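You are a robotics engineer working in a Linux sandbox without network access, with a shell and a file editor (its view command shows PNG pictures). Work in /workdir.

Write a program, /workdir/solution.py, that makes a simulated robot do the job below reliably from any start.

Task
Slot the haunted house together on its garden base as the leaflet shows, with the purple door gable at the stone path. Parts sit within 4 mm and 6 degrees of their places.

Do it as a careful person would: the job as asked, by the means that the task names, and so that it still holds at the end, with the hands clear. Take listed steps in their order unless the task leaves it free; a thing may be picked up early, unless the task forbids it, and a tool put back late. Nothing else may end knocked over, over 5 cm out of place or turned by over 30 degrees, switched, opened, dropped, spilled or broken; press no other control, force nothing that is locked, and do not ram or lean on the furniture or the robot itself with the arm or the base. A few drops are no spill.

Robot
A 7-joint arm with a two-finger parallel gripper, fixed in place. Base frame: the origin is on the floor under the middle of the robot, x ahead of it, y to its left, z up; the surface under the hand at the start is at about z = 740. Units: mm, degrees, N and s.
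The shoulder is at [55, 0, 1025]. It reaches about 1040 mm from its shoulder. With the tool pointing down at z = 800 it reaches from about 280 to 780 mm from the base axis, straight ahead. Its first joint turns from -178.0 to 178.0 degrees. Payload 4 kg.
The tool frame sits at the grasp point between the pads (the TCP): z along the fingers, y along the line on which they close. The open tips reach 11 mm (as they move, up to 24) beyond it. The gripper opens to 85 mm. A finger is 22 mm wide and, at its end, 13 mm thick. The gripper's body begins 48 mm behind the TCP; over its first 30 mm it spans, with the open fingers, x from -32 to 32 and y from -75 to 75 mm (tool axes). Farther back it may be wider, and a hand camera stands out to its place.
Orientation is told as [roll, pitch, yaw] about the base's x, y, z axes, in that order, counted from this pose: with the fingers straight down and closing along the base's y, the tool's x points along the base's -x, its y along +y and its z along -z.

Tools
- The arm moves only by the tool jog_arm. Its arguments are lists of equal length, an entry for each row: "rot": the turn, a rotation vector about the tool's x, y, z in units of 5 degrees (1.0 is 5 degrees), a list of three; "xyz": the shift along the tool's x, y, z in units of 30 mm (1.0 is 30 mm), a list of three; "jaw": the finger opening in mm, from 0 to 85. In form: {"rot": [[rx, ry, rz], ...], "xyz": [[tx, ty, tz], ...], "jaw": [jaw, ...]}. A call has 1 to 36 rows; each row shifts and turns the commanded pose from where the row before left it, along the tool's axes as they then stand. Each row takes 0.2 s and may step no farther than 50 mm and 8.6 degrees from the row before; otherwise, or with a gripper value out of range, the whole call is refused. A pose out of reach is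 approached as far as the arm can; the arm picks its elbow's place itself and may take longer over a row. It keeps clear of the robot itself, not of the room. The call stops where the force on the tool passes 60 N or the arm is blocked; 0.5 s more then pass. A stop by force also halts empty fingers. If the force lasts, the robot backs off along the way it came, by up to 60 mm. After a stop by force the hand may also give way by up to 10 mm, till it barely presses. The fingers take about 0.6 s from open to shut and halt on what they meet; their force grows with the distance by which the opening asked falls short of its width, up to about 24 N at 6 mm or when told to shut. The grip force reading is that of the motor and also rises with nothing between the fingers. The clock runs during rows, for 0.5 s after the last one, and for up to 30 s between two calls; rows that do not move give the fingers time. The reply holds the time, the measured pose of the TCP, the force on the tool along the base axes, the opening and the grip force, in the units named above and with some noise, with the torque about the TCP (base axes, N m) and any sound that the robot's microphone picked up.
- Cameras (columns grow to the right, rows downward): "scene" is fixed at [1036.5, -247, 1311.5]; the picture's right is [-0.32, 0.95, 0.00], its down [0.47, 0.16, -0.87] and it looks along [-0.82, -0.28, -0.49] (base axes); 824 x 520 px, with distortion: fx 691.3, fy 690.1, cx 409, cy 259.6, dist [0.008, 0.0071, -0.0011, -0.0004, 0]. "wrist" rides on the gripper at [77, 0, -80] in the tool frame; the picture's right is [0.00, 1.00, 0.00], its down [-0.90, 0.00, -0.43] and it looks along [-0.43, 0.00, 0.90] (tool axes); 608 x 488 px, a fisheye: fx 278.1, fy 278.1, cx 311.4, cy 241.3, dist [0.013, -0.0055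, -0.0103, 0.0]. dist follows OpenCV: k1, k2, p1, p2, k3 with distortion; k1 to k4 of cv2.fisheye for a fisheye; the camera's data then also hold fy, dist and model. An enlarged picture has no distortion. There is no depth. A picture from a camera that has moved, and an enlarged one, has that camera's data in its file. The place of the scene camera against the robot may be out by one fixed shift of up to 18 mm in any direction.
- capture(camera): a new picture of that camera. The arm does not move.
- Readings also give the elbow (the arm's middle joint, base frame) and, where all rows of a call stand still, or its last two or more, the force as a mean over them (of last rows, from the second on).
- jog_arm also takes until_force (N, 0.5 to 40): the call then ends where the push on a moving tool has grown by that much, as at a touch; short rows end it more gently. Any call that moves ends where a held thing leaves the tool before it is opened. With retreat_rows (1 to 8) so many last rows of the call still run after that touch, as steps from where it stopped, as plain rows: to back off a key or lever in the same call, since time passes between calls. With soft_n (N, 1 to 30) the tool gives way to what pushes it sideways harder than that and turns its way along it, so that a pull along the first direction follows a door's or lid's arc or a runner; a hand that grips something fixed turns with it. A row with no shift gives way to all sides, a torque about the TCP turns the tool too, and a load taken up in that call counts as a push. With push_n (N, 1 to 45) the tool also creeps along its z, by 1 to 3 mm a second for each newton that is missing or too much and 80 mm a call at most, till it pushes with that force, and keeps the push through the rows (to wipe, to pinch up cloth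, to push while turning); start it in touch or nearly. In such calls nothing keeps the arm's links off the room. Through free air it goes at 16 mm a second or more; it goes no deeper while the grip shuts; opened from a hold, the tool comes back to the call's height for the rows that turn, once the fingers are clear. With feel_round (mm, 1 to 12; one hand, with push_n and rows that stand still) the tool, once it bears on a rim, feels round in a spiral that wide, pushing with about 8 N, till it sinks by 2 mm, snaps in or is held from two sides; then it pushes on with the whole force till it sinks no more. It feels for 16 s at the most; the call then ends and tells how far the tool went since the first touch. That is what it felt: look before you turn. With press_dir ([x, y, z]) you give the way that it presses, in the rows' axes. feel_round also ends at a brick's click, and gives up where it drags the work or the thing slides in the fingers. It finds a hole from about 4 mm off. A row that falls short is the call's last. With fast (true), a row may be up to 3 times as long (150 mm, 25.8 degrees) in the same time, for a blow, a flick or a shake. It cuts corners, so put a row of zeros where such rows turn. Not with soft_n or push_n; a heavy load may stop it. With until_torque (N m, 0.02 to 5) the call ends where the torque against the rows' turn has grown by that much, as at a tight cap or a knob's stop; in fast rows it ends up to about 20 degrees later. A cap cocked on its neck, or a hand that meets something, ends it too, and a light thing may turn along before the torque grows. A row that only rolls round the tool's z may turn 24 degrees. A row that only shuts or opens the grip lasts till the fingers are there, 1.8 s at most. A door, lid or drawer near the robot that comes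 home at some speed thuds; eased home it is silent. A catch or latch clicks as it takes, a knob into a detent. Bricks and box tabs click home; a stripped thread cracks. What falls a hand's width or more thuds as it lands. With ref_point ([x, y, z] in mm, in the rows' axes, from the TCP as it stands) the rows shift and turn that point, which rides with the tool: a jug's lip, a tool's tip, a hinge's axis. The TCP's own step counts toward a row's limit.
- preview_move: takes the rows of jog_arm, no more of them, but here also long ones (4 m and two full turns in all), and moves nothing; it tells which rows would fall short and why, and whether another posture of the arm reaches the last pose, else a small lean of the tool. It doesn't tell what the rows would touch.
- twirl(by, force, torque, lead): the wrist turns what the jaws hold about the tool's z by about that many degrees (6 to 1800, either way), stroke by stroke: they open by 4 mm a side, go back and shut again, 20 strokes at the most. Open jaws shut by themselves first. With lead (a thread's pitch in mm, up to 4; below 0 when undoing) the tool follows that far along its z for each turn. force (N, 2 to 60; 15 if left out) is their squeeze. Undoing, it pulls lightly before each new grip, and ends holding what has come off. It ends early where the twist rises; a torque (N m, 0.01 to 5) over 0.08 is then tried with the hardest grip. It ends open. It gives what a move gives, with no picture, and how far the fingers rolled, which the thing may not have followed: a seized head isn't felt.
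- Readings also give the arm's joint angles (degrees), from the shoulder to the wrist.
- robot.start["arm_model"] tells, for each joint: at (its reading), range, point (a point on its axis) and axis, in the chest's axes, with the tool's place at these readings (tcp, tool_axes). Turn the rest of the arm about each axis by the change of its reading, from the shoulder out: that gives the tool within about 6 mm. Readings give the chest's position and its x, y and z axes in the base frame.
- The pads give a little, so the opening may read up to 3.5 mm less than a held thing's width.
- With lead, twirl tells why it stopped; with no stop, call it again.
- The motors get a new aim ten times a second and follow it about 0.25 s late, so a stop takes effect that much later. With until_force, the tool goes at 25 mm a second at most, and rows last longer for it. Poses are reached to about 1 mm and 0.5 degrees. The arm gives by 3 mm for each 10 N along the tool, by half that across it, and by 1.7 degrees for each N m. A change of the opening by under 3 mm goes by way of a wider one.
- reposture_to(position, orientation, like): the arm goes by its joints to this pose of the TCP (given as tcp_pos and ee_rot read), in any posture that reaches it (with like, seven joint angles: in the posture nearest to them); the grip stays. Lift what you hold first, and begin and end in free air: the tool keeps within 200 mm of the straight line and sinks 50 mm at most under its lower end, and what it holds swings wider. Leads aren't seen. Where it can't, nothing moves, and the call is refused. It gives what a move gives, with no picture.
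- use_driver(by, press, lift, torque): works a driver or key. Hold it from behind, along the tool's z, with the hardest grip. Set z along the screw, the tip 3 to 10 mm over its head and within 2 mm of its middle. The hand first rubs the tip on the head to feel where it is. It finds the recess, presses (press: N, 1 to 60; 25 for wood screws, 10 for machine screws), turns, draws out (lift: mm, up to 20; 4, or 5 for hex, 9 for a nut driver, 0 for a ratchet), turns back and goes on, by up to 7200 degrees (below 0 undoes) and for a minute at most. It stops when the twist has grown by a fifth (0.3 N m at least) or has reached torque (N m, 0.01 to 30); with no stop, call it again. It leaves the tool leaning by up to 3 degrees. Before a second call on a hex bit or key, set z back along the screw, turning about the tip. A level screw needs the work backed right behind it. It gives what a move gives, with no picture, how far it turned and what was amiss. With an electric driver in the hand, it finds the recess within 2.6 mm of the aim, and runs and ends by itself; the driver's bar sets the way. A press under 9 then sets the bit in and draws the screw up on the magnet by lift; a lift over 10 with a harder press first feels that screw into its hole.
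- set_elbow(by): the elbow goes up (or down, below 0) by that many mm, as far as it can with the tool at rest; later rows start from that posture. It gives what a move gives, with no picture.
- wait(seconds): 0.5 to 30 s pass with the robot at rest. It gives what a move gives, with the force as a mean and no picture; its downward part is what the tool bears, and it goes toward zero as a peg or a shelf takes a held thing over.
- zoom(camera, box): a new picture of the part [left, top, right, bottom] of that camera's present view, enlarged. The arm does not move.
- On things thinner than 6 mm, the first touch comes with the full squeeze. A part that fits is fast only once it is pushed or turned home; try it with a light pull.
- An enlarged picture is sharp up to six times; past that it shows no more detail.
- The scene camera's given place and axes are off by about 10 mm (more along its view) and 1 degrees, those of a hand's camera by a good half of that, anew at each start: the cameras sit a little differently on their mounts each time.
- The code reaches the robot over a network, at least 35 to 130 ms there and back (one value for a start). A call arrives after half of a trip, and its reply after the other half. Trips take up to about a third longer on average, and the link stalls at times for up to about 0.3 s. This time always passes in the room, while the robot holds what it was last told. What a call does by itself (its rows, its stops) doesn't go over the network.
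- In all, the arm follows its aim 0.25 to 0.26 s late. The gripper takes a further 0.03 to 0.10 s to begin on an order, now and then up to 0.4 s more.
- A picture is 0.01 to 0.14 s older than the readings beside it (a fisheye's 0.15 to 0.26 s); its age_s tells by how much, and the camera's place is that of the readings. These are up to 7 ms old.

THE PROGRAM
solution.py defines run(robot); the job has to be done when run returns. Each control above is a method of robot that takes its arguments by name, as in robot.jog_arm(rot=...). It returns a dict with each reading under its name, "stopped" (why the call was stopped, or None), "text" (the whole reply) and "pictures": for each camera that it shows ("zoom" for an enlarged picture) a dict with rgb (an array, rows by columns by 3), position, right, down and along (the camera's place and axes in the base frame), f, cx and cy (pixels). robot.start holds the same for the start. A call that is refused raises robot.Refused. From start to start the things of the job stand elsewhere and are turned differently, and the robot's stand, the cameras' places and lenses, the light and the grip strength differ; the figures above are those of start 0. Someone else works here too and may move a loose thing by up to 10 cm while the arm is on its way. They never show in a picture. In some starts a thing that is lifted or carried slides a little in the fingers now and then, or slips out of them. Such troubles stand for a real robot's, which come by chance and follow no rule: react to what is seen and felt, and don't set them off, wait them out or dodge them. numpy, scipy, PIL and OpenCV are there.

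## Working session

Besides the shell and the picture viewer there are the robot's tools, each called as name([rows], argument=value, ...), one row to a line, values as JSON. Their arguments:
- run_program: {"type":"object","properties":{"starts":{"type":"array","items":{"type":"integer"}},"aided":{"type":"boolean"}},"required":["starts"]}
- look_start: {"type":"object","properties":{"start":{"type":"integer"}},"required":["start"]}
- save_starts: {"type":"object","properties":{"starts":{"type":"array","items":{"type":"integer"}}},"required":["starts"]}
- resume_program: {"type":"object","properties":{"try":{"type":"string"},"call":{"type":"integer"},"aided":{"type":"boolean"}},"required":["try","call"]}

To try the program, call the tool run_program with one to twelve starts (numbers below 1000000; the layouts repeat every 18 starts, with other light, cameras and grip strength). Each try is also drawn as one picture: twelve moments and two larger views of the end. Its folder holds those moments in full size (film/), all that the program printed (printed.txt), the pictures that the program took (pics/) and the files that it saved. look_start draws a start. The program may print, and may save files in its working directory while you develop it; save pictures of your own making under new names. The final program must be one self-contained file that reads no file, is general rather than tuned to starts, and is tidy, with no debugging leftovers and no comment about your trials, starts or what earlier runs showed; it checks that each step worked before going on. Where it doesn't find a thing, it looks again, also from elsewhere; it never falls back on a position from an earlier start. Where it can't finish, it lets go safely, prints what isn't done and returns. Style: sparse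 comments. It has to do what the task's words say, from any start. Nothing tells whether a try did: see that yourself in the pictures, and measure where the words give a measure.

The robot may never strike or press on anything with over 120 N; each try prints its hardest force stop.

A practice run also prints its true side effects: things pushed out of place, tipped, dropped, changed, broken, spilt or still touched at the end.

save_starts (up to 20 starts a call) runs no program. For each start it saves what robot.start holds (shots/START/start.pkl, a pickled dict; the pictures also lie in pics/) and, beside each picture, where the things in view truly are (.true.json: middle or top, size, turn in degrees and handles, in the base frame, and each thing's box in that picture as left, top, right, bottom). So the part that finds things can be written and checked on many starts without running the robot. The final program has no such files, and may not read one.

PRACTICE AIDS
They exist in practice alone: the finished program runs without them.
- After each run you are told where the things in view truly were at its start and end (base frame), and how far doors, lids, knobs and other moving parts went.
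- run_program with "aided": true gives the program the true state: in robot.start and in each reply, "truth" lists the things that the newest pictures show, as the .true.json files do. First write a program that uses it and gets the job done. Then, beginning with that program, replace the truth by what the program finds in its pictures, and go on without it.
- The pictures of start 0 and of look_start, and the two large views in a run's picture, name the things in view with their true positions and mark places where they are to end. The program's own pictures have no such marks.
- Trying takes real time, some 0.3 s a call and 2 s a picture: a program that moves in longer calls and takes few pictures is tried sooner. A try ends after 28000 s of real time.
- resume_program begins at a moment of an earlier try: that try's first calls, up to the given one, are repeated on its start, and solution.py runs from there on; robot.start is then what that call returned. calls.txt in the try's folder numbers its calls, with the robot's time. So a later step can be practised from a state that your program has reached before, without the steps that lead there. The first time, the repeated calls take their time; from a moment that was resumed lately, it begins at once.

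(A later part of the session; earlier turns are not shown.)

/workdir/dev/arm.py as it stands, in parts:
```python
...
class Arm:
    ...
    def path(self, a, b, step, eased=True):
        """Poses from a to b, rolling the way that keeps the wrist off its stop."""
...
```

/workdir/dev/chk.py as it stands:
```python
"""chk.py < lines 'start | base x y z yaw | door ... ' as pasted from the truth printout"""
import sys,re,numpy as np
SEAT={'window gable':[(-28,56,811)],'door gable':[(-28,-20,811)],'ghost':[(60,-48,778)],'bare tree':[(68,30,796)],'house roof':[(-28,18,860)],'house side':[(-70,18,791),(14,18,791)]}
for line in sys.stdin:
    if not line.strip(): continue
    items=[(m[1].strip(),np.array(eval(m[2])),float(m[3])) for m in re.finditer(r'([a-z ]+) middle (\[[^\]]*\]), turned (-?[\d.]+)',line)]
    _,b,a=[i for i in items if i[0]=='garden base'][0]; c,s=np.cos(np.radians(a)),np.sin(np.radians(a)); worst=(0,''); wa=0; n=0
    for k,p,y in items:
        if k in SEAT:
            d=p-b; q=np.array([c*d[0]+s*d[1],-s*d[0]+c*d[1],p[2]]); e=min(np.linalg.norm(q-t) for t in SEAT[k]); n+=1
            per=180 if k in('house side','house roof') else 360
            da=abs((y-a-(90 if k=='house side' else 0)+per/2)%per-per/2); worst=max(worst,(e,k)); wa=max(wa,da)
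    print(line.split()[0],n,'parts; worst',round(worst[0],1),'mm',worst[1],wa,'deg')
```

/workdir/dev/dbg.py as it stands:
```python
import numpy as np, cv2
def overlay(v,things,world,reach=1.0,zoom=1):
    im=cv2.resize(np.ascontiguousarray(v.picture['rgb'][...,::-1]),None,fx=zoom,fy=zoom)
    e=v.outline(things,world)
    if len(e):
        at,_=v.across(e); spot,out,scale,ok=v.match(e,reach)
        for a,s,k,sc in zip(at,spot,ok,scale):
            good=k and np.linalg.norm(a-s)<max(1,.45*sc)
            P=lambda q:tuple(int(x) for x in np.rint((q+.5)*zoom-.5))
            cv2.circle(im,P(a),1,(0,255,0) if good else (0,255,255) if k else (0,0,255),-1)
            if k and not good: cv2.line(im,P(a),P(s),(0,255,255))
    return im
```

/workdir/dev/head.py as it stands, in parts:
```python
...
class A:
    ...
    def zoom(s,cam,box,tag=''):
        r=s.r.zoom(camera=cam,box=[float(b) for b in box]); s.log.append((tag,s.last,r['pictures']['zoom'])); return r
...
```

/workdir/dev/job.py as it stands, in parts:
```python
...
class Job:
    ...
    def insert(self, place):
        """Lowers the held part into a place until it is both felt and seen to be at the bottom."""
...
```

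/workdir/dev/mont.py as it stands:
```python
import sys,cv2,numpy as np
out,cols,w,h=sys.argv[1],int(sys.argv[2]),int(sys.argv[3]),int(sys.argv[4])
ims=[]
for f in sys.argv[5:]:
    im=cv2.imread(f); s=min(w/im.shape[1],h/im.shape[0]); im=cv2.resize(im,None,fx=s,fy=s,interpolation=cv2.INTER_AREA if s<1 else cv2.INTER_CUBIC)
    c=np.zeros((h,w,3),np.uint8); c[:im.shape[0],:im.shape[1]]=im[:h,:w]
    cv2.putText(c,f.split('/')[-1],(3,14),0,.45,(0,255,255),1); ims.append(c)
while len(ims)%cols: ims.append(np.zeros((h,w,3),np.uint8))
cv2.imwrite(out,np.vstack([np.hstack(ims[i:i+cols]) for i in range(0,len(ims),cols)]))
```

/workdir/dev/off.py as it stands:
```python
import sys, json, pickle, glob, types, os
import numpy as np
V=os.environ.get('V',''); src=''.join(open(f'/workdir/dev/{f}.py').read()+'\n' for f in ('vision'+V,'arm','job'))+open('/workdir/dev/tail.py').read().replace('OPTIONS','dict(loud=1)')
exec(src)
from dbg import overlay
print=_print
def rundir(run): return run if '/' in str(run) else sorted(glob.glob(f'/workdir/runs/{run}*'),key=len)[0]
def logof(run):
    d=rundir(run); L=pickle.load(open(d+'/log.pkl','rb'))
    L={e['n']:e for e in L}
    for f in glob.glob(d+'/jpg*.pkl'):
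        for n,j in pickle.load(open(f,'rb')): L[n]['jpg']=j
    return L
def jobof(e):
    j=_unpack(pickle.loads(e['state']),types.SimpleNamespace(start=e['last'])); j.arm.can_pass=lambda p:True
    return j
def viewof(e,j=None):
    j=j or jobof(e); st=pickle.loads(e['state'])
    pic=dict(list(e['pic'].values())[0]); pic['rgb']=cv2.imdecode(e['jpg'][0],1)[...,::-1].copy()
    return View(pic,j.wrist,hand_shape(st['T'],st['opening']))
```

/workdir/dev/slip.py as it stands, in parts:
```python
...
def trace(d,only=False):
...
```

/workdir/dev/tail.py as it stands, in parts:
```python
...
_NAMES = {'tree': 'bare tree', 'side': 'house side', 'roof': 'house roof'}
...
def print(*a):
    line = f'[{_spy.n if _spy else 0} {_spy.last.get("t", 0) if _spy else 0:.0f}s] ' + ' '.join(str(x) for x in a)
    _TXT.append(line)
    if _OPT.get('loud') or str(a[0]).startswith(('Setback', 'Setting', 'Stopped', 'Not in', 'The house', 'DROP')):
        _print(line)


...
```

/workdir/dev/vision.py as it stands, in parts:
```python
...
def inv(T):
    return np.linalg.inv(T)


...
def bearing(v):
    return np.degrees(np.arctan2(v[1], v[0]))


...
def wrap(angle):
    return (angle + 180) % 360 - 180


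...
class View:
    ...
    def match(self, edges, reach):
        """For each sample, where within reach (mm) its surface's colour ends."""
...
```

run_program(starts=[1030,1031,1032,1033,1034,1035,1036,1037,1038,1039,1040,1041])

```text
start 1030: the program ran to its end; ended at 636 s after 347 calls; force stops 0; side effects: none; picture: runs/034_start1030/film.png
truly, at the start (base frame, mm): garden base middle [219.0, -609.0, 748.0], turned -172.0 degrees; door gable middle [441.0, -598.0, 811.0], turned -172.0 degrees; window gable middle [14.0, -714.0, 811.0], turned 177.0 degrees; bare tree middle [18.0, -639.0, 796.0], turned 177.0 degrees; ghost middle [421.0, -449.0, 778.0], turned -172.0 degrees; house side middle [431.0, -523.0, 779.0], turned -172.0 degrees; house side middle [22.0, -565.0, 779.0], turned 177.0 degrees; house roof middle [237.0, -435.0, 789.0], turned 18.0 degrees; slotted block middle [18.0, -639.0, 748.0], turned 177.0 degrees
truly, at the end (base frame, mm): garden base middle [219.0, -610.0, 748.0], turned -172.0 degrees; door gable middle [244.0, -586.0, 811.0], turned -172.0 degrees; window gable middle [255.0, -662.0, 811.0], turned -172.0 degrees; bare tree middle [156.0, -650.0, 796.0], turned -172.0 degrees; ghost middle [153.0, -571.0, 778.0], turned -173.0 degrees; house side middle [208.0, -629.0, 791.0], turned -82.0 degrees; house side middle [291.0, -618.0, 791.0], turned 98.0 degrees; house roof middle [249.0, -625.0, 860.0], turned 8.0 degrees; slotted block middle [19.0, -633.0, 748.0], turned 177.0 degrees; slotted block middle [433.0, -529.0, 748.0], turned -172.0 degrees
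Setback: the arm was stopped in row 8: the held thing left the tool; the commanded pose is now the measured one
Setback: the arm was stopped in row 11: the held thing left the tool; the commanded pose is now the measured one
The house is together.

start 1031: the program ran to its end; ended at 360 s after 200 calls; force stops 0; side effects: none; picture: runs/034_start1031/film.png
truly, at the start (base frame, mm): garden base middle [221.0, -617.0, 748.0], turned -175.0 degrees; door gable middle [420.0, -647.0, 811.0], turned 160.0 degrees; window gable middle [16.0, -671.0, 811.0], turned -176.0 degrees; bare tree middle [11.0, -597.0, 796.0], turned -176.0 degrees; ghost middle [471.0, -506.0, 778.0], turned 160.0 degrees; house side middle [445.0, -576.0, 779.0], turned 160.0 degrees; house side middle [6.0, -522.0, 779.0], turned -176.0 degrees; house roof middle [174.0, -435.0, 789.0], turned -119.0 degrees; slotted block middle [11.0, -597.0, 748.0], turned -176.0 degrees; slotted block middle [445.0, -576.0, 748.0], turned 160.0 degrees
truly, at the end (base frame, mm): garden base middle [221.0, -616.0, 748.0], turned -175.0 degrees; door gable middle [248.0, -592.0, 811.0], turned -175.0 degrees; window gable middle [255.0, -669.0, 811.0], turned -175.0 degrees; bare tree middle [157.0, -652.0, 796.0], turned -175.0 degrees; ghost middle [158.0, -573.0, 778.0], turned -174.0 degrees; house side middle [209.0, -635.0, 791.0], turned 95.0 degrees; house side middle [293.0, -627.0, 791.0], turned -85.0 degrees; house roof middle [251.0, -630.0, 860.0], turned 5.0 degrees; slotted block middle [11.0, -595.0, 748.0], turned -176.0 degrees; slotted block middle [446.0, -576.0, 748.0], turned 160.0 degrees
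The house is together.

start 1032: the program ran to its end; ended at 584 s after 332 calls; force stops 0; side effects: none; picture: runs/034_start1032/film.png
truly, at the start (base frame, mm): garden base middle [601.0, -369.0, 748.0], turned -132.0 degrees; door gable middle [750.0, -231.0, 811.0], turned -132.0 degrees; window gable middle [498.0, -551.0, 811.0], turned -133.0 degrees; bare tree middle [443.0, -501.0, 796.0], turned -133.0 degrees; ghost middle [639.0, -130.0, 778.0], turned -132.0 degrees; house side middle [694.0, -180.0, 779.0], turned -132.0 degrees; house side middle [387.0, -450.0, 779.0], turned -133.0 degrees; house roof middle [486.0, -218.0, 789.0], turned 120.0 degrees; slotted block middle [443.0, -501.0, 748.0], turned -133.0 degrees
truly, at the end (base frame, mm): garden base middle [602.0, -369.0, 748.0], turned -132.0 degrees; door gable middle [605.0, -335.0, 811.0], turned -131.0 degrees; window gable middle [662.0, -386.0, 811.0], turned 49.0 degrees; bare tree middle [579.0, -440.0, 796.0], turned -132.0 degrees; ghost middle [526.0, -383.0, 778.0], turned -132.0 degrees; house side middle [606.0, -392.0, 791.0], turned 138.0 degrees; house side middle [661.0, -329.0, 791.0], turned -42.0 degrees; house roof middle [634.0, -361.0, 860.0], turned -132.0 degrees; slotted block middle [443.0, -501.0, 748.0], turned -132.0 degrees; slotted block middle [694.0, -180.0, 748.0], turned -132.0 degrees
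Setback: the arm was stopped in row 1: the held thing left the tool; the commanded pose is now the measured one
Setback: the arm was stopped in row 8: the held thing left the tool; the commanded pose is now the measured one
Setback: the door gable slid in the fingers
Setback: the side slid in the fingers
The house is together.

start 1033: the program ran to its end; ended at 594 s after 293 calls; force stops 0; side effects: none; picture: runs/034_start1033/film.png
truly, at the start (base frame, mm): garden base middle [315.0, -518.0, 748.0], turned -5.0 degrees; door gable middle [541.0, -521.0, 811.0], turned 178.0 degrees; window gable middle [124.0, -526.0, 811.0], turned -174.0 degrees; bare tree middle [116.0, -451.0, 796.0], turned -174.0 degrees; ghost middle [546.0, -371.0, 778.0], turned 178.0 degrees; house side middle [543.0, -446.0, 779.0], turned 178.0 degrees; house side middle [107.0, -377.0, 779.0], turned -174.0 degrees; house roof middle [343.0, -332.0, 789.0], turned -154.0 degrees; slotted block middle [543.0, -446.0, 748.0], turned 178.0 degrees; tea light middle [735.0, -350.0, 759.0], turned 0.0 degrees; tea light middle [805.0, -350.0, 759.0], turned 0.0 degrees; ball of twine middle [625.0, -636.0, 776.0], turned -168.0 degrees; slotted block middle [116.0, -451.0, 748.0], turned -174.0 degrees
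truly, at the end (base frame, mm): garden base middle [317.0, -518.0, 748.0], turned -5.0 degrees; door gable middle [287.0, -536.0, 811.0], turned -5.0 degrees; window gable middle [294.0, -460.0, 811.0], turned -5.0 degrees; bare tree middle [387.0, -494.0, 796.0], turned -6.0 degrees; ghost middle [372.0, -571.0, 778.0], turned 175.0 degrees; house side middle [248.0, -495.0, 791.0], turned 85.0 degrees; house side middle [333.0, -501.0, 791.0], turned 85.0 degrees; house roof middle [291.0, -498.0, 860.0], turned 175.0 degrees; slotted block middle [116.0, -452.0, 748.0], turned -173.0 degrees; slotted block middle [546.0, -448.0, 748.0], turned 178.0 degrees; leaflet middle [334.0, -748.0, 873.0], turned 175.0 degrees
Setback: the arm was stopped in row 13: the held thing left the tool; the commanded pose is now the measured one
The house is together.

start 1034: the program ran to its end; ended at 431 s after 247 calls; force stops 0; side effects: none; picture: runs/034_start1034/film.png
truly, at the start (base frame, mm): garden base middle [310.0, -620.0, 748.0], turned 169.0 degrees; door gable middle [500.0, -584.0, 811.0], turned 176.0 degrees; window gable middle [108.0, -604.0, 811.0], turned 179.0 degrees; bare tree middle [109.0, -529.0, 796.0], turned 179.0 degrees; ghost middle [509.0, -434.0, 778.0], turned 176.0 degrees; house side middle [505.0, -509.0, 779.0], turned 176.0 degrees; house side middle [110.0, -454.0, 779.0], turned 179.0 degrees; house roof middle [315.0, -414.0, 789.0], turned 170.0 degrees; slotted block middle [109.0, -529.0, 748.0], turned 179.0 degrees; short leg middle [-204.0, -631.0, 775.0], turned 0.0 degrees; short leg middle [-204.0, -677.0, 775.0], turned 0.0 degrees; long leg middle [-196.0, -723.0, 777.0], turned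 0.0 degrees; leg block middle [-200.0, -700.0, 751.0], turned 180.0 degrees; long leg middle [-196.0, -769.0, 777.0], turned 0.0 degrees
truly, at the end (base frame, mm): garden base middle [295.0, -596.0, 748.0], turned 165.0 degrees; door gable middle [327.0, -584.0, 811.0], turned 165.0 degrees; window gable middle [308.0, -658.0, 811.0], turned 165.0 degrees; bare tree middle [222.0, -608.0, 796.0], turned 165.0 degrees; ghost middle [249.0, -534.0, 778.0], turned 165.0 degrees; house side middle [277.0, -610.0, 791.0], turned 75.0 degrees; house side middle [358.0, -632.0, 791.0], turned 75.0 degrees; house roof middle [318.0, -620.0, 860.0], turned 165.0 degrees; slotted block middle [109.0, -529.0, 748.0], turned 179.0 degrees; slotted block middle [505.0, -510.0, 748.0], turned 176.0 degrees
Setback: the side slid in the fingers
The house is together.

start 1035: the program ran to its end; ended at 584 s after 311 calls; force stops 0; side effects: none; picture: runs/034_start1035/film.png
truly, at the start (base frame, mm): garden base middle [574.0, -363.0, 748.0], turned -133.0 degrees; door gable middle [718.0, -223.0, 811.0], turned -154.0 degrees; window gable middle [466.0, -530.0, 811.0], turned -136.0 degrees; bare tree middle [414.0, -476.0, 796.0], turned -136.0 degrees; ghost middle [651.0, -89.0, 778.0], turned -154.0 degrees; house side middle [685.0, -156.0, 779.0], turned -154.0 degrees; house side middle [361.0, -422.0, 779.0], turned -136.0 degrees; house roof middle [441.0, -245.0, 789.0], turned -67.0 degrees; slotted block middle [414.0, -476.0, 748.0], turned -136.0 degrees
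truly, at the end (base frame, mm): garden base middle [573.0, -361.0, 748.0], turned -133.0 degrees; door gable middle [577.0, -327.0, 811.0], turned -133.0 degrees; window gable middle [633.0, -378.0, 811.0], turned -132.0 degrees; bare tree middle [549.0, -431.0, 796.0], turned -133.0 degrees; ghost middle [497.0, -372.0, 778.0], turned -132.0 degrees; house side middle [577.0, -384.0, 791.0], turned -43.0 degrees; house side middle [634.0, -322.0, 791.0], turned -43.0 degrees; house roof middle [605.0, -352.0, 860.0], turned 47.0 degrees; slotted block middle [414.0, -476.0, 748.0], turned -136.0 degrees; slotted block middle [689.0, -160.0, 748.0], turned -153.0 degrees
Setback: the arm was stopped in row 8: the held thing left the tool; the commanded pose is now the measured one
Setback: the arm was stopped in row 12: the held thing left the tool; the commanded pose is now the measured one
The house is together.

start 1036: the program ran to its end; ended at 383 s after 207 calls; force stops 0; side effects: none; picture: runs/034_start1036/film.png
truly, at the start (base frame, mm): garden base middle [189.0, -659.0, 748.0], turned -91.0 degrees; door gable middle [375.0, -615.0, 811.0], turned 151.0 degrees; window gable middle [20.0, -620.0, 811.0], turned -177.0 degrees; bare tree middle [16.0, -545.0, 796.0], turned -177.0 degrees; ghost middle [447.0, -484.0, 778.0], turned 151.0 degrees; house side middle [411.0, -550.0, 779.0], turned 151.0 degrees; house side middle [12.0, -470.0, 779.0], turned -177.0 degrees; house roof middle [209.0, -436.0, 789.0], turned 11.0 degrees; slotted block middle [16.0, -545.0, 748.0], turned -177.0 degrees
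truly, at the end (base frame, mm): garden base middle [189.0, -658.0, 748.0], turned -91.0 degrees; door gable middle [170.0, -630.0, 811.0], turned -91.0 degrees; window gable middle [245.0, -631.0, 811.0], turned -91.0 degrees; bare tree middle [218.0, -727.0, 796.0], turned -91.0 degrees; ghost middle [140.0, -718.0, 778.0], turned -91.0 degrees; house side middle [208.0, -588.0, 791.0], turned 179.0 degrees; house side middle [207.0, -673.0, 791.0], turned -1.0 degrees; house roof middle [207.0, -631.0, 860.0], turned -91.0 degrees; slotted block middle [16.0, -544.0, 748.0], turned -177.0 degrees; slotted block middle [411.0, -549.0, 748.0], turned 151.0 degrees
The house is together.

start 1037: the program ran to its end; ended at 374 s after 209 calls; force stops 0; side effects: none; picture: runs/034_start1037/film.png
truly, at the start (base frame, mm): garden base middle [318.0, -609.0, 748.0], turned -169.0 degrees; door gable middle [510.0, -610.0, 811.0], turned 180.0 degrees; window gable middle [127.0, -556.0, 811.0], turned -173.0 degrees; bare tree middle [118.0, -482.0, 796.0], turned -173.0 degrees; ghost middle [510.0, -460.0, 778.0], turned 180.0 degrees; house side middle [510.0, -535.0, 779.0], turned 180.0 degrees; house side middle [109.0, -407.0, 779.0], turned -173.0 degrees; house roof middle [517.0, -359.0, 789.0], turned -6.0 degrees; slotted block middle [118.0, -482.0, 748.0], turned -173.0 degrees; short leg middle [-204.0, -631.0, 775.0], turned 0.0 degrees; short leg middle [-204.0, -677.0, 775.0], turned 0.0 degrees; long leg middle [-196.0, -723.0, 777.0], turned 0.0 degrees; leg block middle [-200.0, -700.0, 751.0], turned 180.0 degrees; long leg middle [-196.0, -769.0, 777.0], turned 0.0 degrees
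truly, at the end (base frame, mm): garden base middle [318.0, -609.0, 748.0], turned -169.0 degrees; door gable middle [342.0, -584.0, 811.0], turned -169.0 degrees; window gable middle [357.0, -659.0, 811.0], turned -169.0 degrees; bare tree middle [257.0, -652.0, 796.0], turned -169.0 degrees; ghost middle [250.0, -573.0, 778.0], turned -169.0 degrees; house side middle [390.0, -613.0, 791.0], turned 101.0 degrees; house side middle [308.0, -629.0, 791.0], turned -79.0 degrees; house roof middle [349.0, -621.0, 860.0], turned 11.0 degrees; slotted block middle [118.0, -482.0, 748.0], turned -173.0 degrees; slotted block middle [510.0, -535.0, 748.0], turned -180.0 degrees
The house is together.

start 1038: the program ran to its end; ended at 351 s after 201 calls; force stops 0; side effects: none; picture: runs/034_start1038/film.png
truly, at the start (base frame, mm): garden base middle [314.0, -562.0, 748.0], turned -178.0 degrees; door gable middle [564.0, -568.0, 811.0], turned -160.0 degrees; window gable middle [116.0, -576.0, 811.0], turned 175.0 degrees; bare tree middle [123.0, -501.0, 796.0], turned 175.0 degrees; ghost middle [514.0, -427.0, 778.0], turned -160.0 degrees; house side middle [539.0, -498.0, 779.0], turned -160.0 degrees; house side middle [129.0, -427.0, 779.0], turned 175.0 degrees; house roof middle [286.0, -397.0, 789.0], turned -170.0 degrees; slotted block middle [123.0, -501.0, 748.0], turned 175.0 degrees; short leg middle [-204.0, -631.0, 775.0], turned 0.0 degrees; leaflet middle [261.0, -811.0, 873.0], turned -177.0 degrees; short leg middle [-204.0, -677.0, 775.0], turned 0.0 degrees; long leg middle [-196.0, -723.0, 777.0], turned 0.0 degrees
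truly, at the end (base frame, mm): garden base middle [313.0, -560.0, 748.0], turned -178.0 degrees; door gable middle [340.0, -539.0, 811.0], turned -177.0 degrees; window gable middle [343.0, -615.0, 811.0], turned -177.0 degrees; bare tree middle [246.0, -593.0, 796.0], turned -178.0 degrees; ghost middle [251.0, -514.0, 778.0], turned -177.0 degrees; house side middle [300.0, -578.0, 791.0], turned 92.0 degrees; house side middle [383.0, -575.0, 791.0], turned 92.0 degrees; house roof middle [342.0, -576.0, 860.0], turned -178.0 degrees; slotted block middle [123.0, -500.0, 748.0], turned 175.0 degrees; slotted block middle [538.0, -496.0, 748.0], turned -160.0 degrees; leaflet middle [261.0, -811.0, 873.0], turned -177.0 degrees
The house is together.

start 1039: the program ran to its end; ended at 406 s after 243 calls; force stops 0; side effects: none; picture: runs/034_start1039/film.png
truly, at the start (base frame, mm): garden base middle [224.0, -608.0, 748.0], turned 174.0 degrees; door gable middle [425.0, -582.0, 811.0], turned 175.0 degrees; window gable middle [7.0, -584.0, 811.0], turned 177.0 degrees; bare tree middle [11.0, -509.0, 796.0], turned 177.0 degrees; ghost middle [439.0, -433.0, 778.0], turned 175.0 degrees; house side middle [432.0, -508.0, 779.0], turned 175.0 degrees; house side middle [15.0, -434.0, 779.0], turned 177.0 degrees; house roof middle [199.0, -409.0, 789.0], turned -82.0 degrees; slotted block middle [11.0, -509.0, 748.0], turned 177.0 degrees
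truly, at the end (base frame, mm): garden base middle [225.0, -607.0, 748.0], turned 173.0 degrees; door gable middle [256.0, -590.0, 811.0], turned 173.0 degrees; window gable middle [247.0, -666.0, 811.0], turned 173.0 degrees; bare tree middle [154.0, -629.0, 796.0], turned 174.0 degrees; ghost middle [171.0, -552.0, 778.0], turned 173.0 degrees; house side middle [209.0, -623.0, 791.0], turned 83.0 degrees; house side middle [293.0, -633.0, 791.0], turned -97.0 degrees; house roof middle [251.0, -627.0, 860.0], turned -7.0 degrees; slotted block middle [11.0, -507.0, 748.0], turned 177.0 degrees; slotted block middle [432.0, -508.0, 748.0], turned 174.0 degrees; leaflet middle [181.0, -843.0, 873.0], turned 171.0 degrees
The house is together.

start 1040: the program ran to its end; ended at 387 s after 213 calls; force stops 0; side effects: none; picture: runs/034_start1040/film.png
truly, at the start (base frame, mm): garden base middle [321.0, -604.0, 748.0], turned 97.0 degrees; door gable middle [536.0, -565.0, 811.0], turned 172.0 degrees; window gable middle [119.0, -618.0, 811.0], turned 179.0 degrees; bare tree middle [120.0, -543.0, 796.0], turned 179.0 degrees; ghost middle [557.0, -416.0, 778.0], turned 172.0 degrees; house side middle [546.0, -491.0, 779.0], turned 172.0 degrees; house side middle [122.0, -468.0, 779.0], turned 179.0 degrees; house roof middle [364.0, -399.0, 789.0], turned -74.0 degrees; slotted block middle [120.0, -543.0, 748.0], turned 179.0 degrees; short leg middle [-204.0, -631.0, 775.0], turned 0.0 degrees
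truly, at the end (base frame, mm): garden base middle [312.0, -581.0, 748.0], turned 98.0 degrees; door gable middle [336.0, -607.0, 811.0], turned 97.0 degrees; window gable middle [260.0, -617.0, 811.0], turned 97.0 degrees; bare tree middle [274.0, -518.0, 796.0], turned 98.0 degrees; ghost middle [352.0, -515.0, 778.0], turned 98.0 degrees; house side middle [293.0, -570.0, 791.0], turned -172.0 degrees; house side middle [303.0, -653.0, 791.0], turned -172.0 degrees; house roof middle [298.0, -612.0, 860.0], turned -82.0 degrees; slotted block middle [121.0, -542.0, 748.0], turned 179.0 degrees; slotted block middle [546.0, -491.0, 748.0], turned 172.0 degrees
The house is together.

start 1041: the program ran to its end; ended at 432 s after 243 calls; force stops 0; side effects: none; picture: runs/034_start1041/film.png
truly, at the start (base frame, mm): garden base middle [262.0, -656.0, 748.0], turned -168.0 degrees; door gable middle [522.0, -638.0, 811.0], turned -161.0 degrees; window gable middle [50.0, -631.0, 811.0], turned 178.0 degrees; bare tree middle [53.0, -557.0, 796.0], turned 178.0 degrees; ghost middle [473.0, -496.0, 778.0], turned -161.0 degrees; house side middle [498.0, -567.0, 779.0], turned -161.0 degrees; house side middle [56.0, -482.0, 779.0], turned 178.0 degrees; house roof middle [242.0, -446.0, 789.0], turned -19.0 degrees; slotted block middle [53.0, -557.0, 748.0], turned 178.0 degrees; short leg middle [-254.0, -681.0, 775.0], turned 0.0 degrees; short leg middle [-254.0, -727.0, 775.0], turned 0.0 degrees
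truly, at the end (base frame, mm): garden base middle [261.0, -628.0, 748.0], turned -169.0 degrees; door gable middle [284.0, -603.0, 811.0], turned -169.0 degrees; window gable middle [299.0, -677.0, 811.0], turned -169.0 degrees; bare tree middle [200.0, -671.0, 796.0], turned -169.0 degrees; ghost middle [192.0, -592.0, 778.0], turned -169.0 degrees; house side middle [251.0, -648.0, 791.0], turned 101.0 degrees; house side middle [333.0, -632.0, 791.0], turned 102.0 degrees; house roof middle [292.0, -640.0, 860.0], turned 12.0 degrees; slotted block middle [54.0, -557.0, 748.0], turned 177.0 degrees; slotted block middle [484.0, -538.0, 748.0], turned -163.0 degrees
The house is together.
```

```bash
cd /workdir; python3 dev/chk.py <<'E'
1030 : garden base middle [219.0, -610.0, 748.0], turned -172.0 degrees; door gable middle [244.0, -586.0, 811.0], turned -172.0 degrees; window gable middle [255.0, -662.0, 811.0], turned -172.0 degrees; bare tree middle [156.0, -650.0, 796.0], turned -172.0 degrees; ghost middle [153.0, -571.0, 778.0], turned -173.0 degrees; house side middle [208.0, -629.0, 791.0], turned -82.0 degrees; house side middle [291.0, -618.0, 791.0], turned 98.0 degrees; house roof middle [249.0, -625.0, 860.0], turned 8.0 degrees
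1031 : garden base middle [221.0, -616.0, 748.0], turned -175.0 degrees; door gable middle [248.0, -592.0, 811.0], turned -175.0 degrees; window gable middle [255.0, -669.0, 811.0], turned -175.0 degrees; bare tree middle [157.0, -652.0, 796.0], turned -175.0 degrees; ghost middle [158.0, -573.0, 778.0], turned -174.0 degrees; house side middle [209.0, -635.0, 791.0], turned 95.0 degrees; house side middle [293.0, -627.0, 791.0], turned -85.0 degrees; house roof middle [251.0, -630.0, 860.0], turned 5.0 degrees
1032 : garden base middle [602.0, -369.0, 748.0], turned -132.0 degrees; door gable middle [605.0, -335.0, 811.0], turned -131.0 degrees; window gable middle [662.0, -386.0, 811.0], turned 49.0 degrees; bare tree middle [579.0, -440.0, 796.0], turned -132.0 degrees; ghost middle [526.0, -383.0, 778.0], turned -132.0 degrees; house side middle [606.0, -392.0, 791.0], turned 138.0 degrees; house side middle [661.0, -329.0, 791.0], turned -42.0 degrees; house roof middle [634.0, -361.0, 860.0], turned -132.0 degrees
1033 : garden base middle [317.0, -518.0, 748.0], turned -5.0 degrees; door gable middle [287.0, -536.0, 811.0], turned -5.0 degrees; window gable middle [294.0, -460.0, 811.0], turned -5.0 degrees; bare tree middle [387.0, -494.0, 796.0], turned -6.0 degrees; ghost middle [372.0, -571.0, 778.0], turned 175.0 degrees; house side middle [248.0, -495.0, 791.0], turned 85.0 degrees; house side middle [333.0, -501.0, 791.0], turned 85.0 degrees; house roof middle [291.0, -498.0, 860.0], turned 175.0 degrees
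1034 : garden base middle [295.0, -596.0, 748.0], turned 165.0 degrees; door gable middle [327.0, -584.0, 811.0], turned 165.0 degrees; window gable middle [308.0, -658.0, 811.0], turned 165.0 degrees; bare tree middle [222.0, -608.0, 796.0], turned 165.0 degrees; ghost middle [249.0, -534.0, 778.0], turned 165.0 degrees; house side middle [277.0, -610.0, 791.0], turned 75.0 degrees; house side middle [358.0, -632.0, 791.0], turned 75.0 degrees; house roof middle [318.0, -620.0, 860.0], turned 165.0 degrees
1035 : garden base middle [573.0, -361.0, 748.0], turned -133.0 degrees; door gable middle [577.0, -327.0, 811.0], turned -133.0 degrees; window gable middle [633.0, -378.0, 811.0], turned -132.0 degrees; bare tree middle [549.0, -431.0, 796.0], turned -133.0 degrees; ghost middle [497.0, -372.0, 778.0], turned -132.0 degrees; house side middle [577.0, -384.0, 791.0], turned -43.0 degrees; house side middle [634.0, -322.0, 791.0], turned -43.0 degrees; house roof middle [605.0, -352.0, 860.0], turned 47.0 degrees
1036 : garden base middle [189.0, -658.0, 748.0], turned -91.0 degrees; door gable middle [170.0, -630.0, 811.0], turned -91.0 degrees; window gable middle [245.0, -631.0, 811.0], turned -91.0 degrees; bare tree middle [218.0, -727.0, 796.0], turned -91.0 degrees; ghost middle [140.0, -718.0, 778.0], turned -91.0 degrees; house side middle [208.0, -588.0, 791.0], turned 179.0 degrees; house side middle [207.0, -673.0, 791.0], turned -1.0 degrees; house roof middle [207.0, -631.0, 860.0], turned -91.0 degrees
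1037 : garden base middle [318.0, -609.0, 748.0], turned -169.0 degrees; door gable middle [342.0, -584.0, 811.0], turned -169.0 degrees; window gable middle [357.0, -659.0, 811.0], turned -169.0 degrees; bare tree middle [257.0, -652.0, 796.0], turned -169.0 degrees; ghost middle [250.0, -573.0, 778.0], turned -169.0 degrees; house side middle [390.0, -613.0, 791.0], turned 101.0 degrees; house side middle [308.0, -629.0, 791.0], turned -79.0 degrees; house roof middle [349.0, -621.0, 860.0], turned 11.0 degrees
1038 : garden base middle [313.0, -560.0, 748.0], turned -178.0 degrees; door gable middle [340.0, -539.0, 811.0], turned -177.0 degrees; window gable middle [343.0, -615.0, 811.0], turned -177.0 degrees; bare tree middle [246.0, -593.0, 796.0], turned -178.0 degrees; ghost middle [251.0, -514.0, 778.0], turned -177.0 degrees; house side middle [300.0, -578.0, 791.0], turned 92.0 degrees; house side middle [383.0, -575.0, 791.0], turned 92.0 degrees; house roof middle [342.0, -576.0, 860.0], turned -178.0 degrees
1039 : garden base middle [225.0, -607.0, 748.0], turned 173.0 degrees; door gable middle [256.0, -590.0, 811.0], turned 173.0 degrees; window gable middle [247.0, -666.0, 811.0], turned 173.0 degrees; bare tree middle [154.0, -629.0, 796.0], turned 174.0 degrees; ghost middle [171.0, -552.0, 778.0], turned 173.0 degrees; house side middle [209.0, -623.0, 791.0], turned 83.0 degrees; house side middle [293.0, -633.0, 791.0], turned -97.0 degrees; house roof middle [251.0, -627.0, 860.0], turned -7.0 degrees
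1040 : garden base middle [312.0, -581.0, 748.0], turned 98.0 degrees; door gable middle [336.0, -607.0, 811.0], turned 97.0 degrees; window gable middle [260.0, -617.0, 811.0], turned 97.0 degrees; bare tree middle [274.0, -518.0, 796.0], turned 98.0 degrees; ghost middle [352.0, -515.0, 778.0], turned 98.0 degrees; house side middle [293.0, -570.0, 791.0], turned -172.0 degrees; house side middle [303.0, -653.0, 791.0], turned -172.0 degrees; house roof middle [298.0, -612.0, 860.0], turned -82.0 degrees
1041 : garden base middle [261.0, -628.0, 748.0], turned -169.0 degrees; door gable middle [284.0, -603.0, 811.0], turned -169.0 degrees; window gable middle [299.0, -677.0, 811.0], turned -169.0 degrees; bare tree middle [200.0, -671.0, 796.0], turned -169.0 degrees; ghost middle [192.0, -592.0, 778.0], turned -169.0 degrees; house side middle [251.0, -648.0, 791.0], turned 101.0 degrees; house side middle [333.0, -632.0, 791.0], turned 102.0 degrees; house roof middle [292.0, -640.0, 860.0], turned 12.0 degrees
E
python3 - <<'E'
import glob,os
for r in ('033_start1019','034_start1037'):
    print(r,[os.path.basename(f) for f in sorted(glob.glob(f'/workdir/runs/{r}/pics/*zoom.png'))][-16:])
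E
A=$(ls runs/033_start1019/pics/*zoom.png | tail -14 | head -3); B=$(ls runs/034_start1037/pics/*zoom.png | tail -14 | head -3); python3 dev/mont.py dev/m.png 3 608 608 $A $B
```

```text
1030 7 parts; worst 1.1 mm house roof 1.0 deg
1031 7 parts; worst 1.8 mm door gable 1.0 deg
1032 7 parts; worst 1.5 mm ghost 179.0 deg
1033 7 parts; worst 1.3 mm house side 180.0 deg
1034 7 parts; worst 0.9 mm house roof 0 deg
1035 7 parts; worst 0.8 mm house roof 1.0 deg
1036 7 parts; worst 0.8 mm ghost 0 deg
1037 7 parts; worst 0.9 mm window gable 0 deg
1038 7 parts; worst 1.1 mm house roof 1.0 deg
1039 7 parts; worst 1.3 mm house roof 1.0 deg
1040 7 parts; worst 1.2 mm bare tree 1.0 deg
1041 7 parts; worst 1.0 mm ghost 1.0 deg
033_start1019 ['230_zoom.png', '235_zoom.png', '236_zoom.png', '241_zoom.png', '242_zoom.png', '244_zoom.png', '246_zoom.png', '249_zoom.png', '251_zoom.png', '254_zoom.png', '256_zoom.png', '257_zoom.png', '262_zoom.png', '263_zoom.png', '268_zoom.png', '269_zoom.png']
034_start1037 ['205_zoom.png', '208_zoom.png', '210_zoom.png', '211_zoom.png', '218_zoom.png', '219_zoom.png', '221_zoom.png', '222_zoom.png', '225_zoom.png', '226_zoom.png', '228_zoom.png', '229_zoom.png', '233_zoom.png', '234_zoom.png', '238_zoom.png', '239_zoom.png']
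```

View /workdir/dev/m.png

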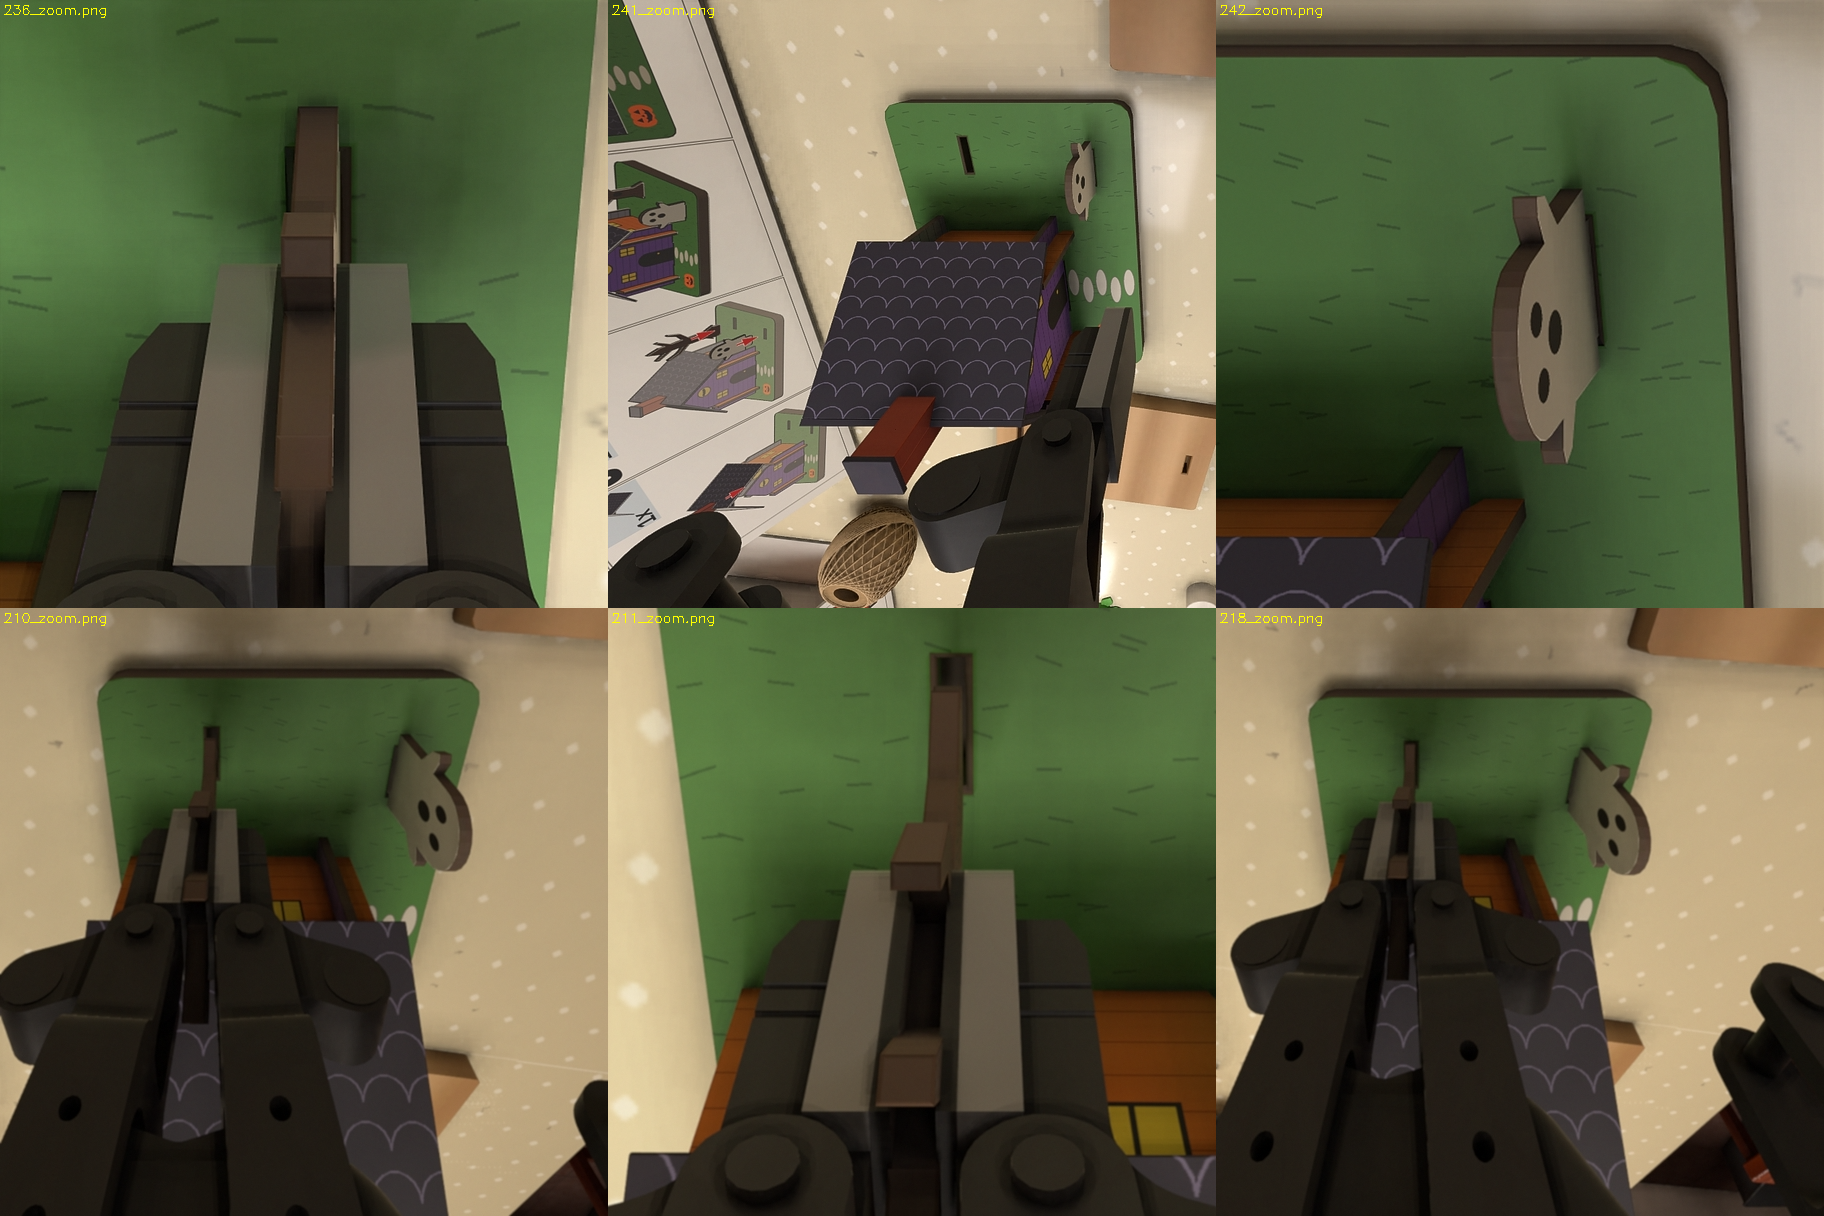

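```bash
cd /workdir; ls start0/pics shots | head -30; f=$(ls shots/*/pics/*scene*.true.json | head -1); python3 -c "
import json,sys
d=json.load(open('$f'))
d=d if isinstance(d,list) else d.get('things',d)
for t in d: print(json.dumps(t)[:420])
" | head -24
```

```text
shots:
0
1
10
11
12
13
14
15
16
17
2
3
4
5
6
7
8
9

start0/pics:
000_scene.json
000_scene.png
000_wrist.json
000_wrist.png
{"name": "garden base", "centre": [325.0, -487.0, 748.0], "size": [200.0, 150.0, 16.0], "yaw": 175.0, "tilt": 0, "foot_top_z": [740.0, 756.0], "box": [312, 277, 470, 393]}
{"name": "door gable", "centre": [584.0, -518.0, 811.0], "size": [110.0, 4.0, 134.0], "yaw": -150.0, "tilt": 0, "foot_top_z": [744.0, 878.0], "box": [273, 363, 290, 497]}
{"name": "window gable", "centre": [102.0, -631.0, 811.0], "size": [110.0, 4.0, 134.0], "yaw": 170.0, "tilt": 0, "foot_top_z": [744.0, 878.0], "box": [338, 164, 377, 247]}
{"name": "bare tree", "centre": [115.0, -558.0, 796.0], "size": [52.0, 4.0, 104.0], "yaw": 170.0, "tilt": 0, "foot_top_z": [744.0, 848.0], "box": [389, 191, 407, 248]}
{"name": "ghost", "centre": [509.0, -389.0, 778.0], "size": [46.0, 4.0, 67.0], "yaw": -150.0, "tilt": 0, "foot_top_z": [744.0, 811.0], "box": [419, 393, 433, 447]}
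{"name": "house side", "centre": [547.0, -454.0, 779.0], "size": [102.0, 4.0, 70.0], "yaw": -150.0, "tilt": 0, "foot_top_z": [744.0, 814.0], "box": [347, 372, 365, 484]}
{"name": "house side", "centre": [128.0, -484.0, 779.0], "size": [102.0, 4.0, 70.0], "yaw": 170.0, "tilt": 0, "foot_top_z": [744.0, 814.0], "box": [424, 210, 457, 271]}
{"name": "house roof", "centre": [334.0, -332.0, 789.0], "size": [126.0, 104.0, 97.0], "yaw": 178.0, "tilt": 0, "foot_top_z": [740.0, 837.0], "box": [455, 293, 557, 402]}
{"name": "slotted block", "centre": [115.0, -558.0, 748.0], "size": [122.0, 190.0, 16.0], "yaw": 170.0, "tilt": 0, "foot_top_z": [740.0, 756.0], "box": [328, 218, 466, 285]}
{"name": "short leg", "centre": [-204.0, -581.0, 775.0], "size": [80.0, 12.0, 60.0], "yaw": 0.0, "tilt": 0, "foot_top_z": [745.0, 806.0], "box": [432, 144, 446, 181]}
{"name": "short leg", "centre": [-204.0, -627.0, 775.0], "size": [80.0, 12.0, 60.0], "yaw": 0.0, "tilt": 0, "foot_top_z": [745.0, 806.0], "box": [411, 141, 425, 177]}
{"name": "long leg", "centre": [-196.0, -673.0, 777.0], "size": [96.0, 12.0, 64.0], "yaw": 0.0, "tilt": 0, "foot_top_z": [745.0, 810.0], "box": [386, 138, 403, 177]}
{"name": "leg block", "centre": [-200.0, -650.0, 751.0], "size": [120.0, 184.0, 22.0], "yaw": 180.0, "tilt": 0, "foot_top_z": [740.0, 762.0], "box": [360, 147, 457, 190]}
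{"name": "long leg", "centre": [-196.0, -719.0, 777.0], "size": [96.0, 12.0, 64.0], "yaw": 0.0, "tilt": 0, "foot_top_z": [745.0, 810.0], "box": [364, 135, 383, 173]}
```

View /workdir/start0/pics/000_scene.png

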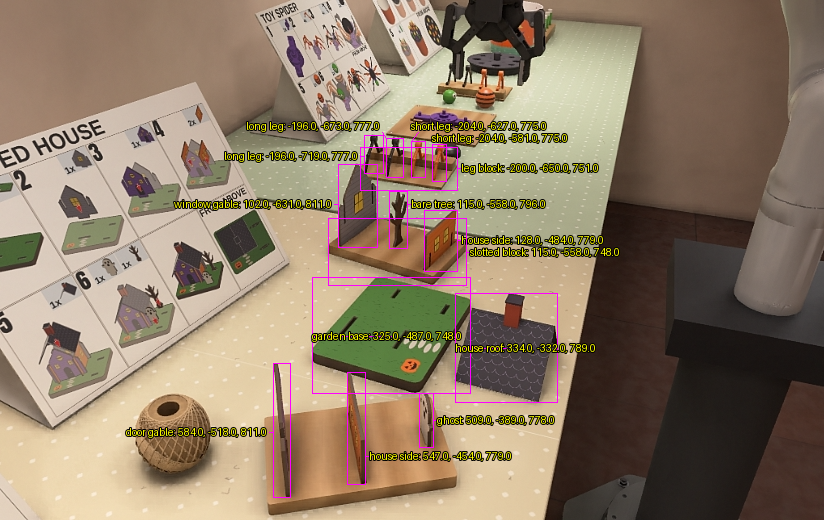

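```bash
cd /workdir; cat > dev/t35.py <<'E'
import sys,re; sys.path.insert(0,'/workdir/dev')
from off import *
good=bad=0
for d in sorted(glob.glob('/workdir/runs/03[012]*')+glob.glob('/workdir/runs/02[5-9]*')):
    if not os.path.exists(d+'/log.pkl'): continue
    L={e['n']:e for e in pickle.load(open(d+'/log.pkl','rb'))}
    txt=open(d+'/dbg.txt').read().split('\n'); seen=set()
    for line in txt:
        m=re.match(r'\[(\d+) \d+s\] inspect ([a-z ]+) (0\.\d+)',line)
        if not m or m[2] in seen or m[2] in('roof','side') or float(m[3])<.5: continue
        n=int(m[1]); kind=m[2]; seen.add(kind)
        def pose_at(k):
            s=pickle.loads(L[k]['state']); i=[i for i,t in enumerate(s['things']) if t[0]==kind][0]; T=s['things'][i][1]; p=s['things'][i][2]
            if p=='arm': return s['T']@T,s,i
            return (s['things'][p][1]@T if p is not None else T),s,i
        if n+1 not in L: continue
        new,_,i=pose_at(n+1); k=n
        while pose_at(k-1)[1]['lost']==i: k-=1
        old=pose_at(k)[0]
        tr=np.trace((inv(old)@new)[:2,:2]); x=new[:3,0]*np.sign(tr)
        ts=[t for t in L[n]['truth'] or [] if t['name']==_NAMES.get(kind,kind)]
        if not ts: continue
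        e=abs(wrap(bearing(x)-ts[0]['yaw'])); good+=e<90; bad+=e>=90
        print(d[-13:],kind,round(abs(tr),2),round(e),ts[0]['tilt'],'' if e<90 else '<<<')
print(good,bad)
E
OMP_NUM_THREADS=1 python3 dev/t35.py | tail -70
```

```text
Traceback (most recent call last):
  File "/workdir/dev/t35.py", line 21, in <module>
    ts=[t for t in L[n]['truth'] or [] if t['name']==_NAMES.get(kind,kind)]
                                                     ^^^^^^
NameError: name '_NAMES' is not defined
```

```bash
cd /workdir; sed -i 's/^from off import \*/from off import *\nfrom off import _NAMES/' dev/t35.py; OMP_NUM_THREADS=1 python3 dev/t35.py | tail -80 | column -c 160
```

```text
bash: column: command not found
```

```bash
cd /workdir; OMP_NUM_THREADS=1 python3 dev/t35.py > /tmp/t35.txt; wc -l /tmp/t35.txt; grep '<<<' /tmp/t35.txt; tail -1 /tmp/t35.txt; awk '{print $(NF-2)}' /tmp/t35.txt | sort -n | head -12 | tr '\n' ' '
```

```text
81 /tmp/t35.txt
/030_start243 ghost 0.07 180 90 <<<
/031_start231 tree 0.02 180 104 <<<
78 2
0.24 0.4 0.41 0.49 0.56 0.68 0.68 0.68 0.69 0.78 0.8 0.81 
```

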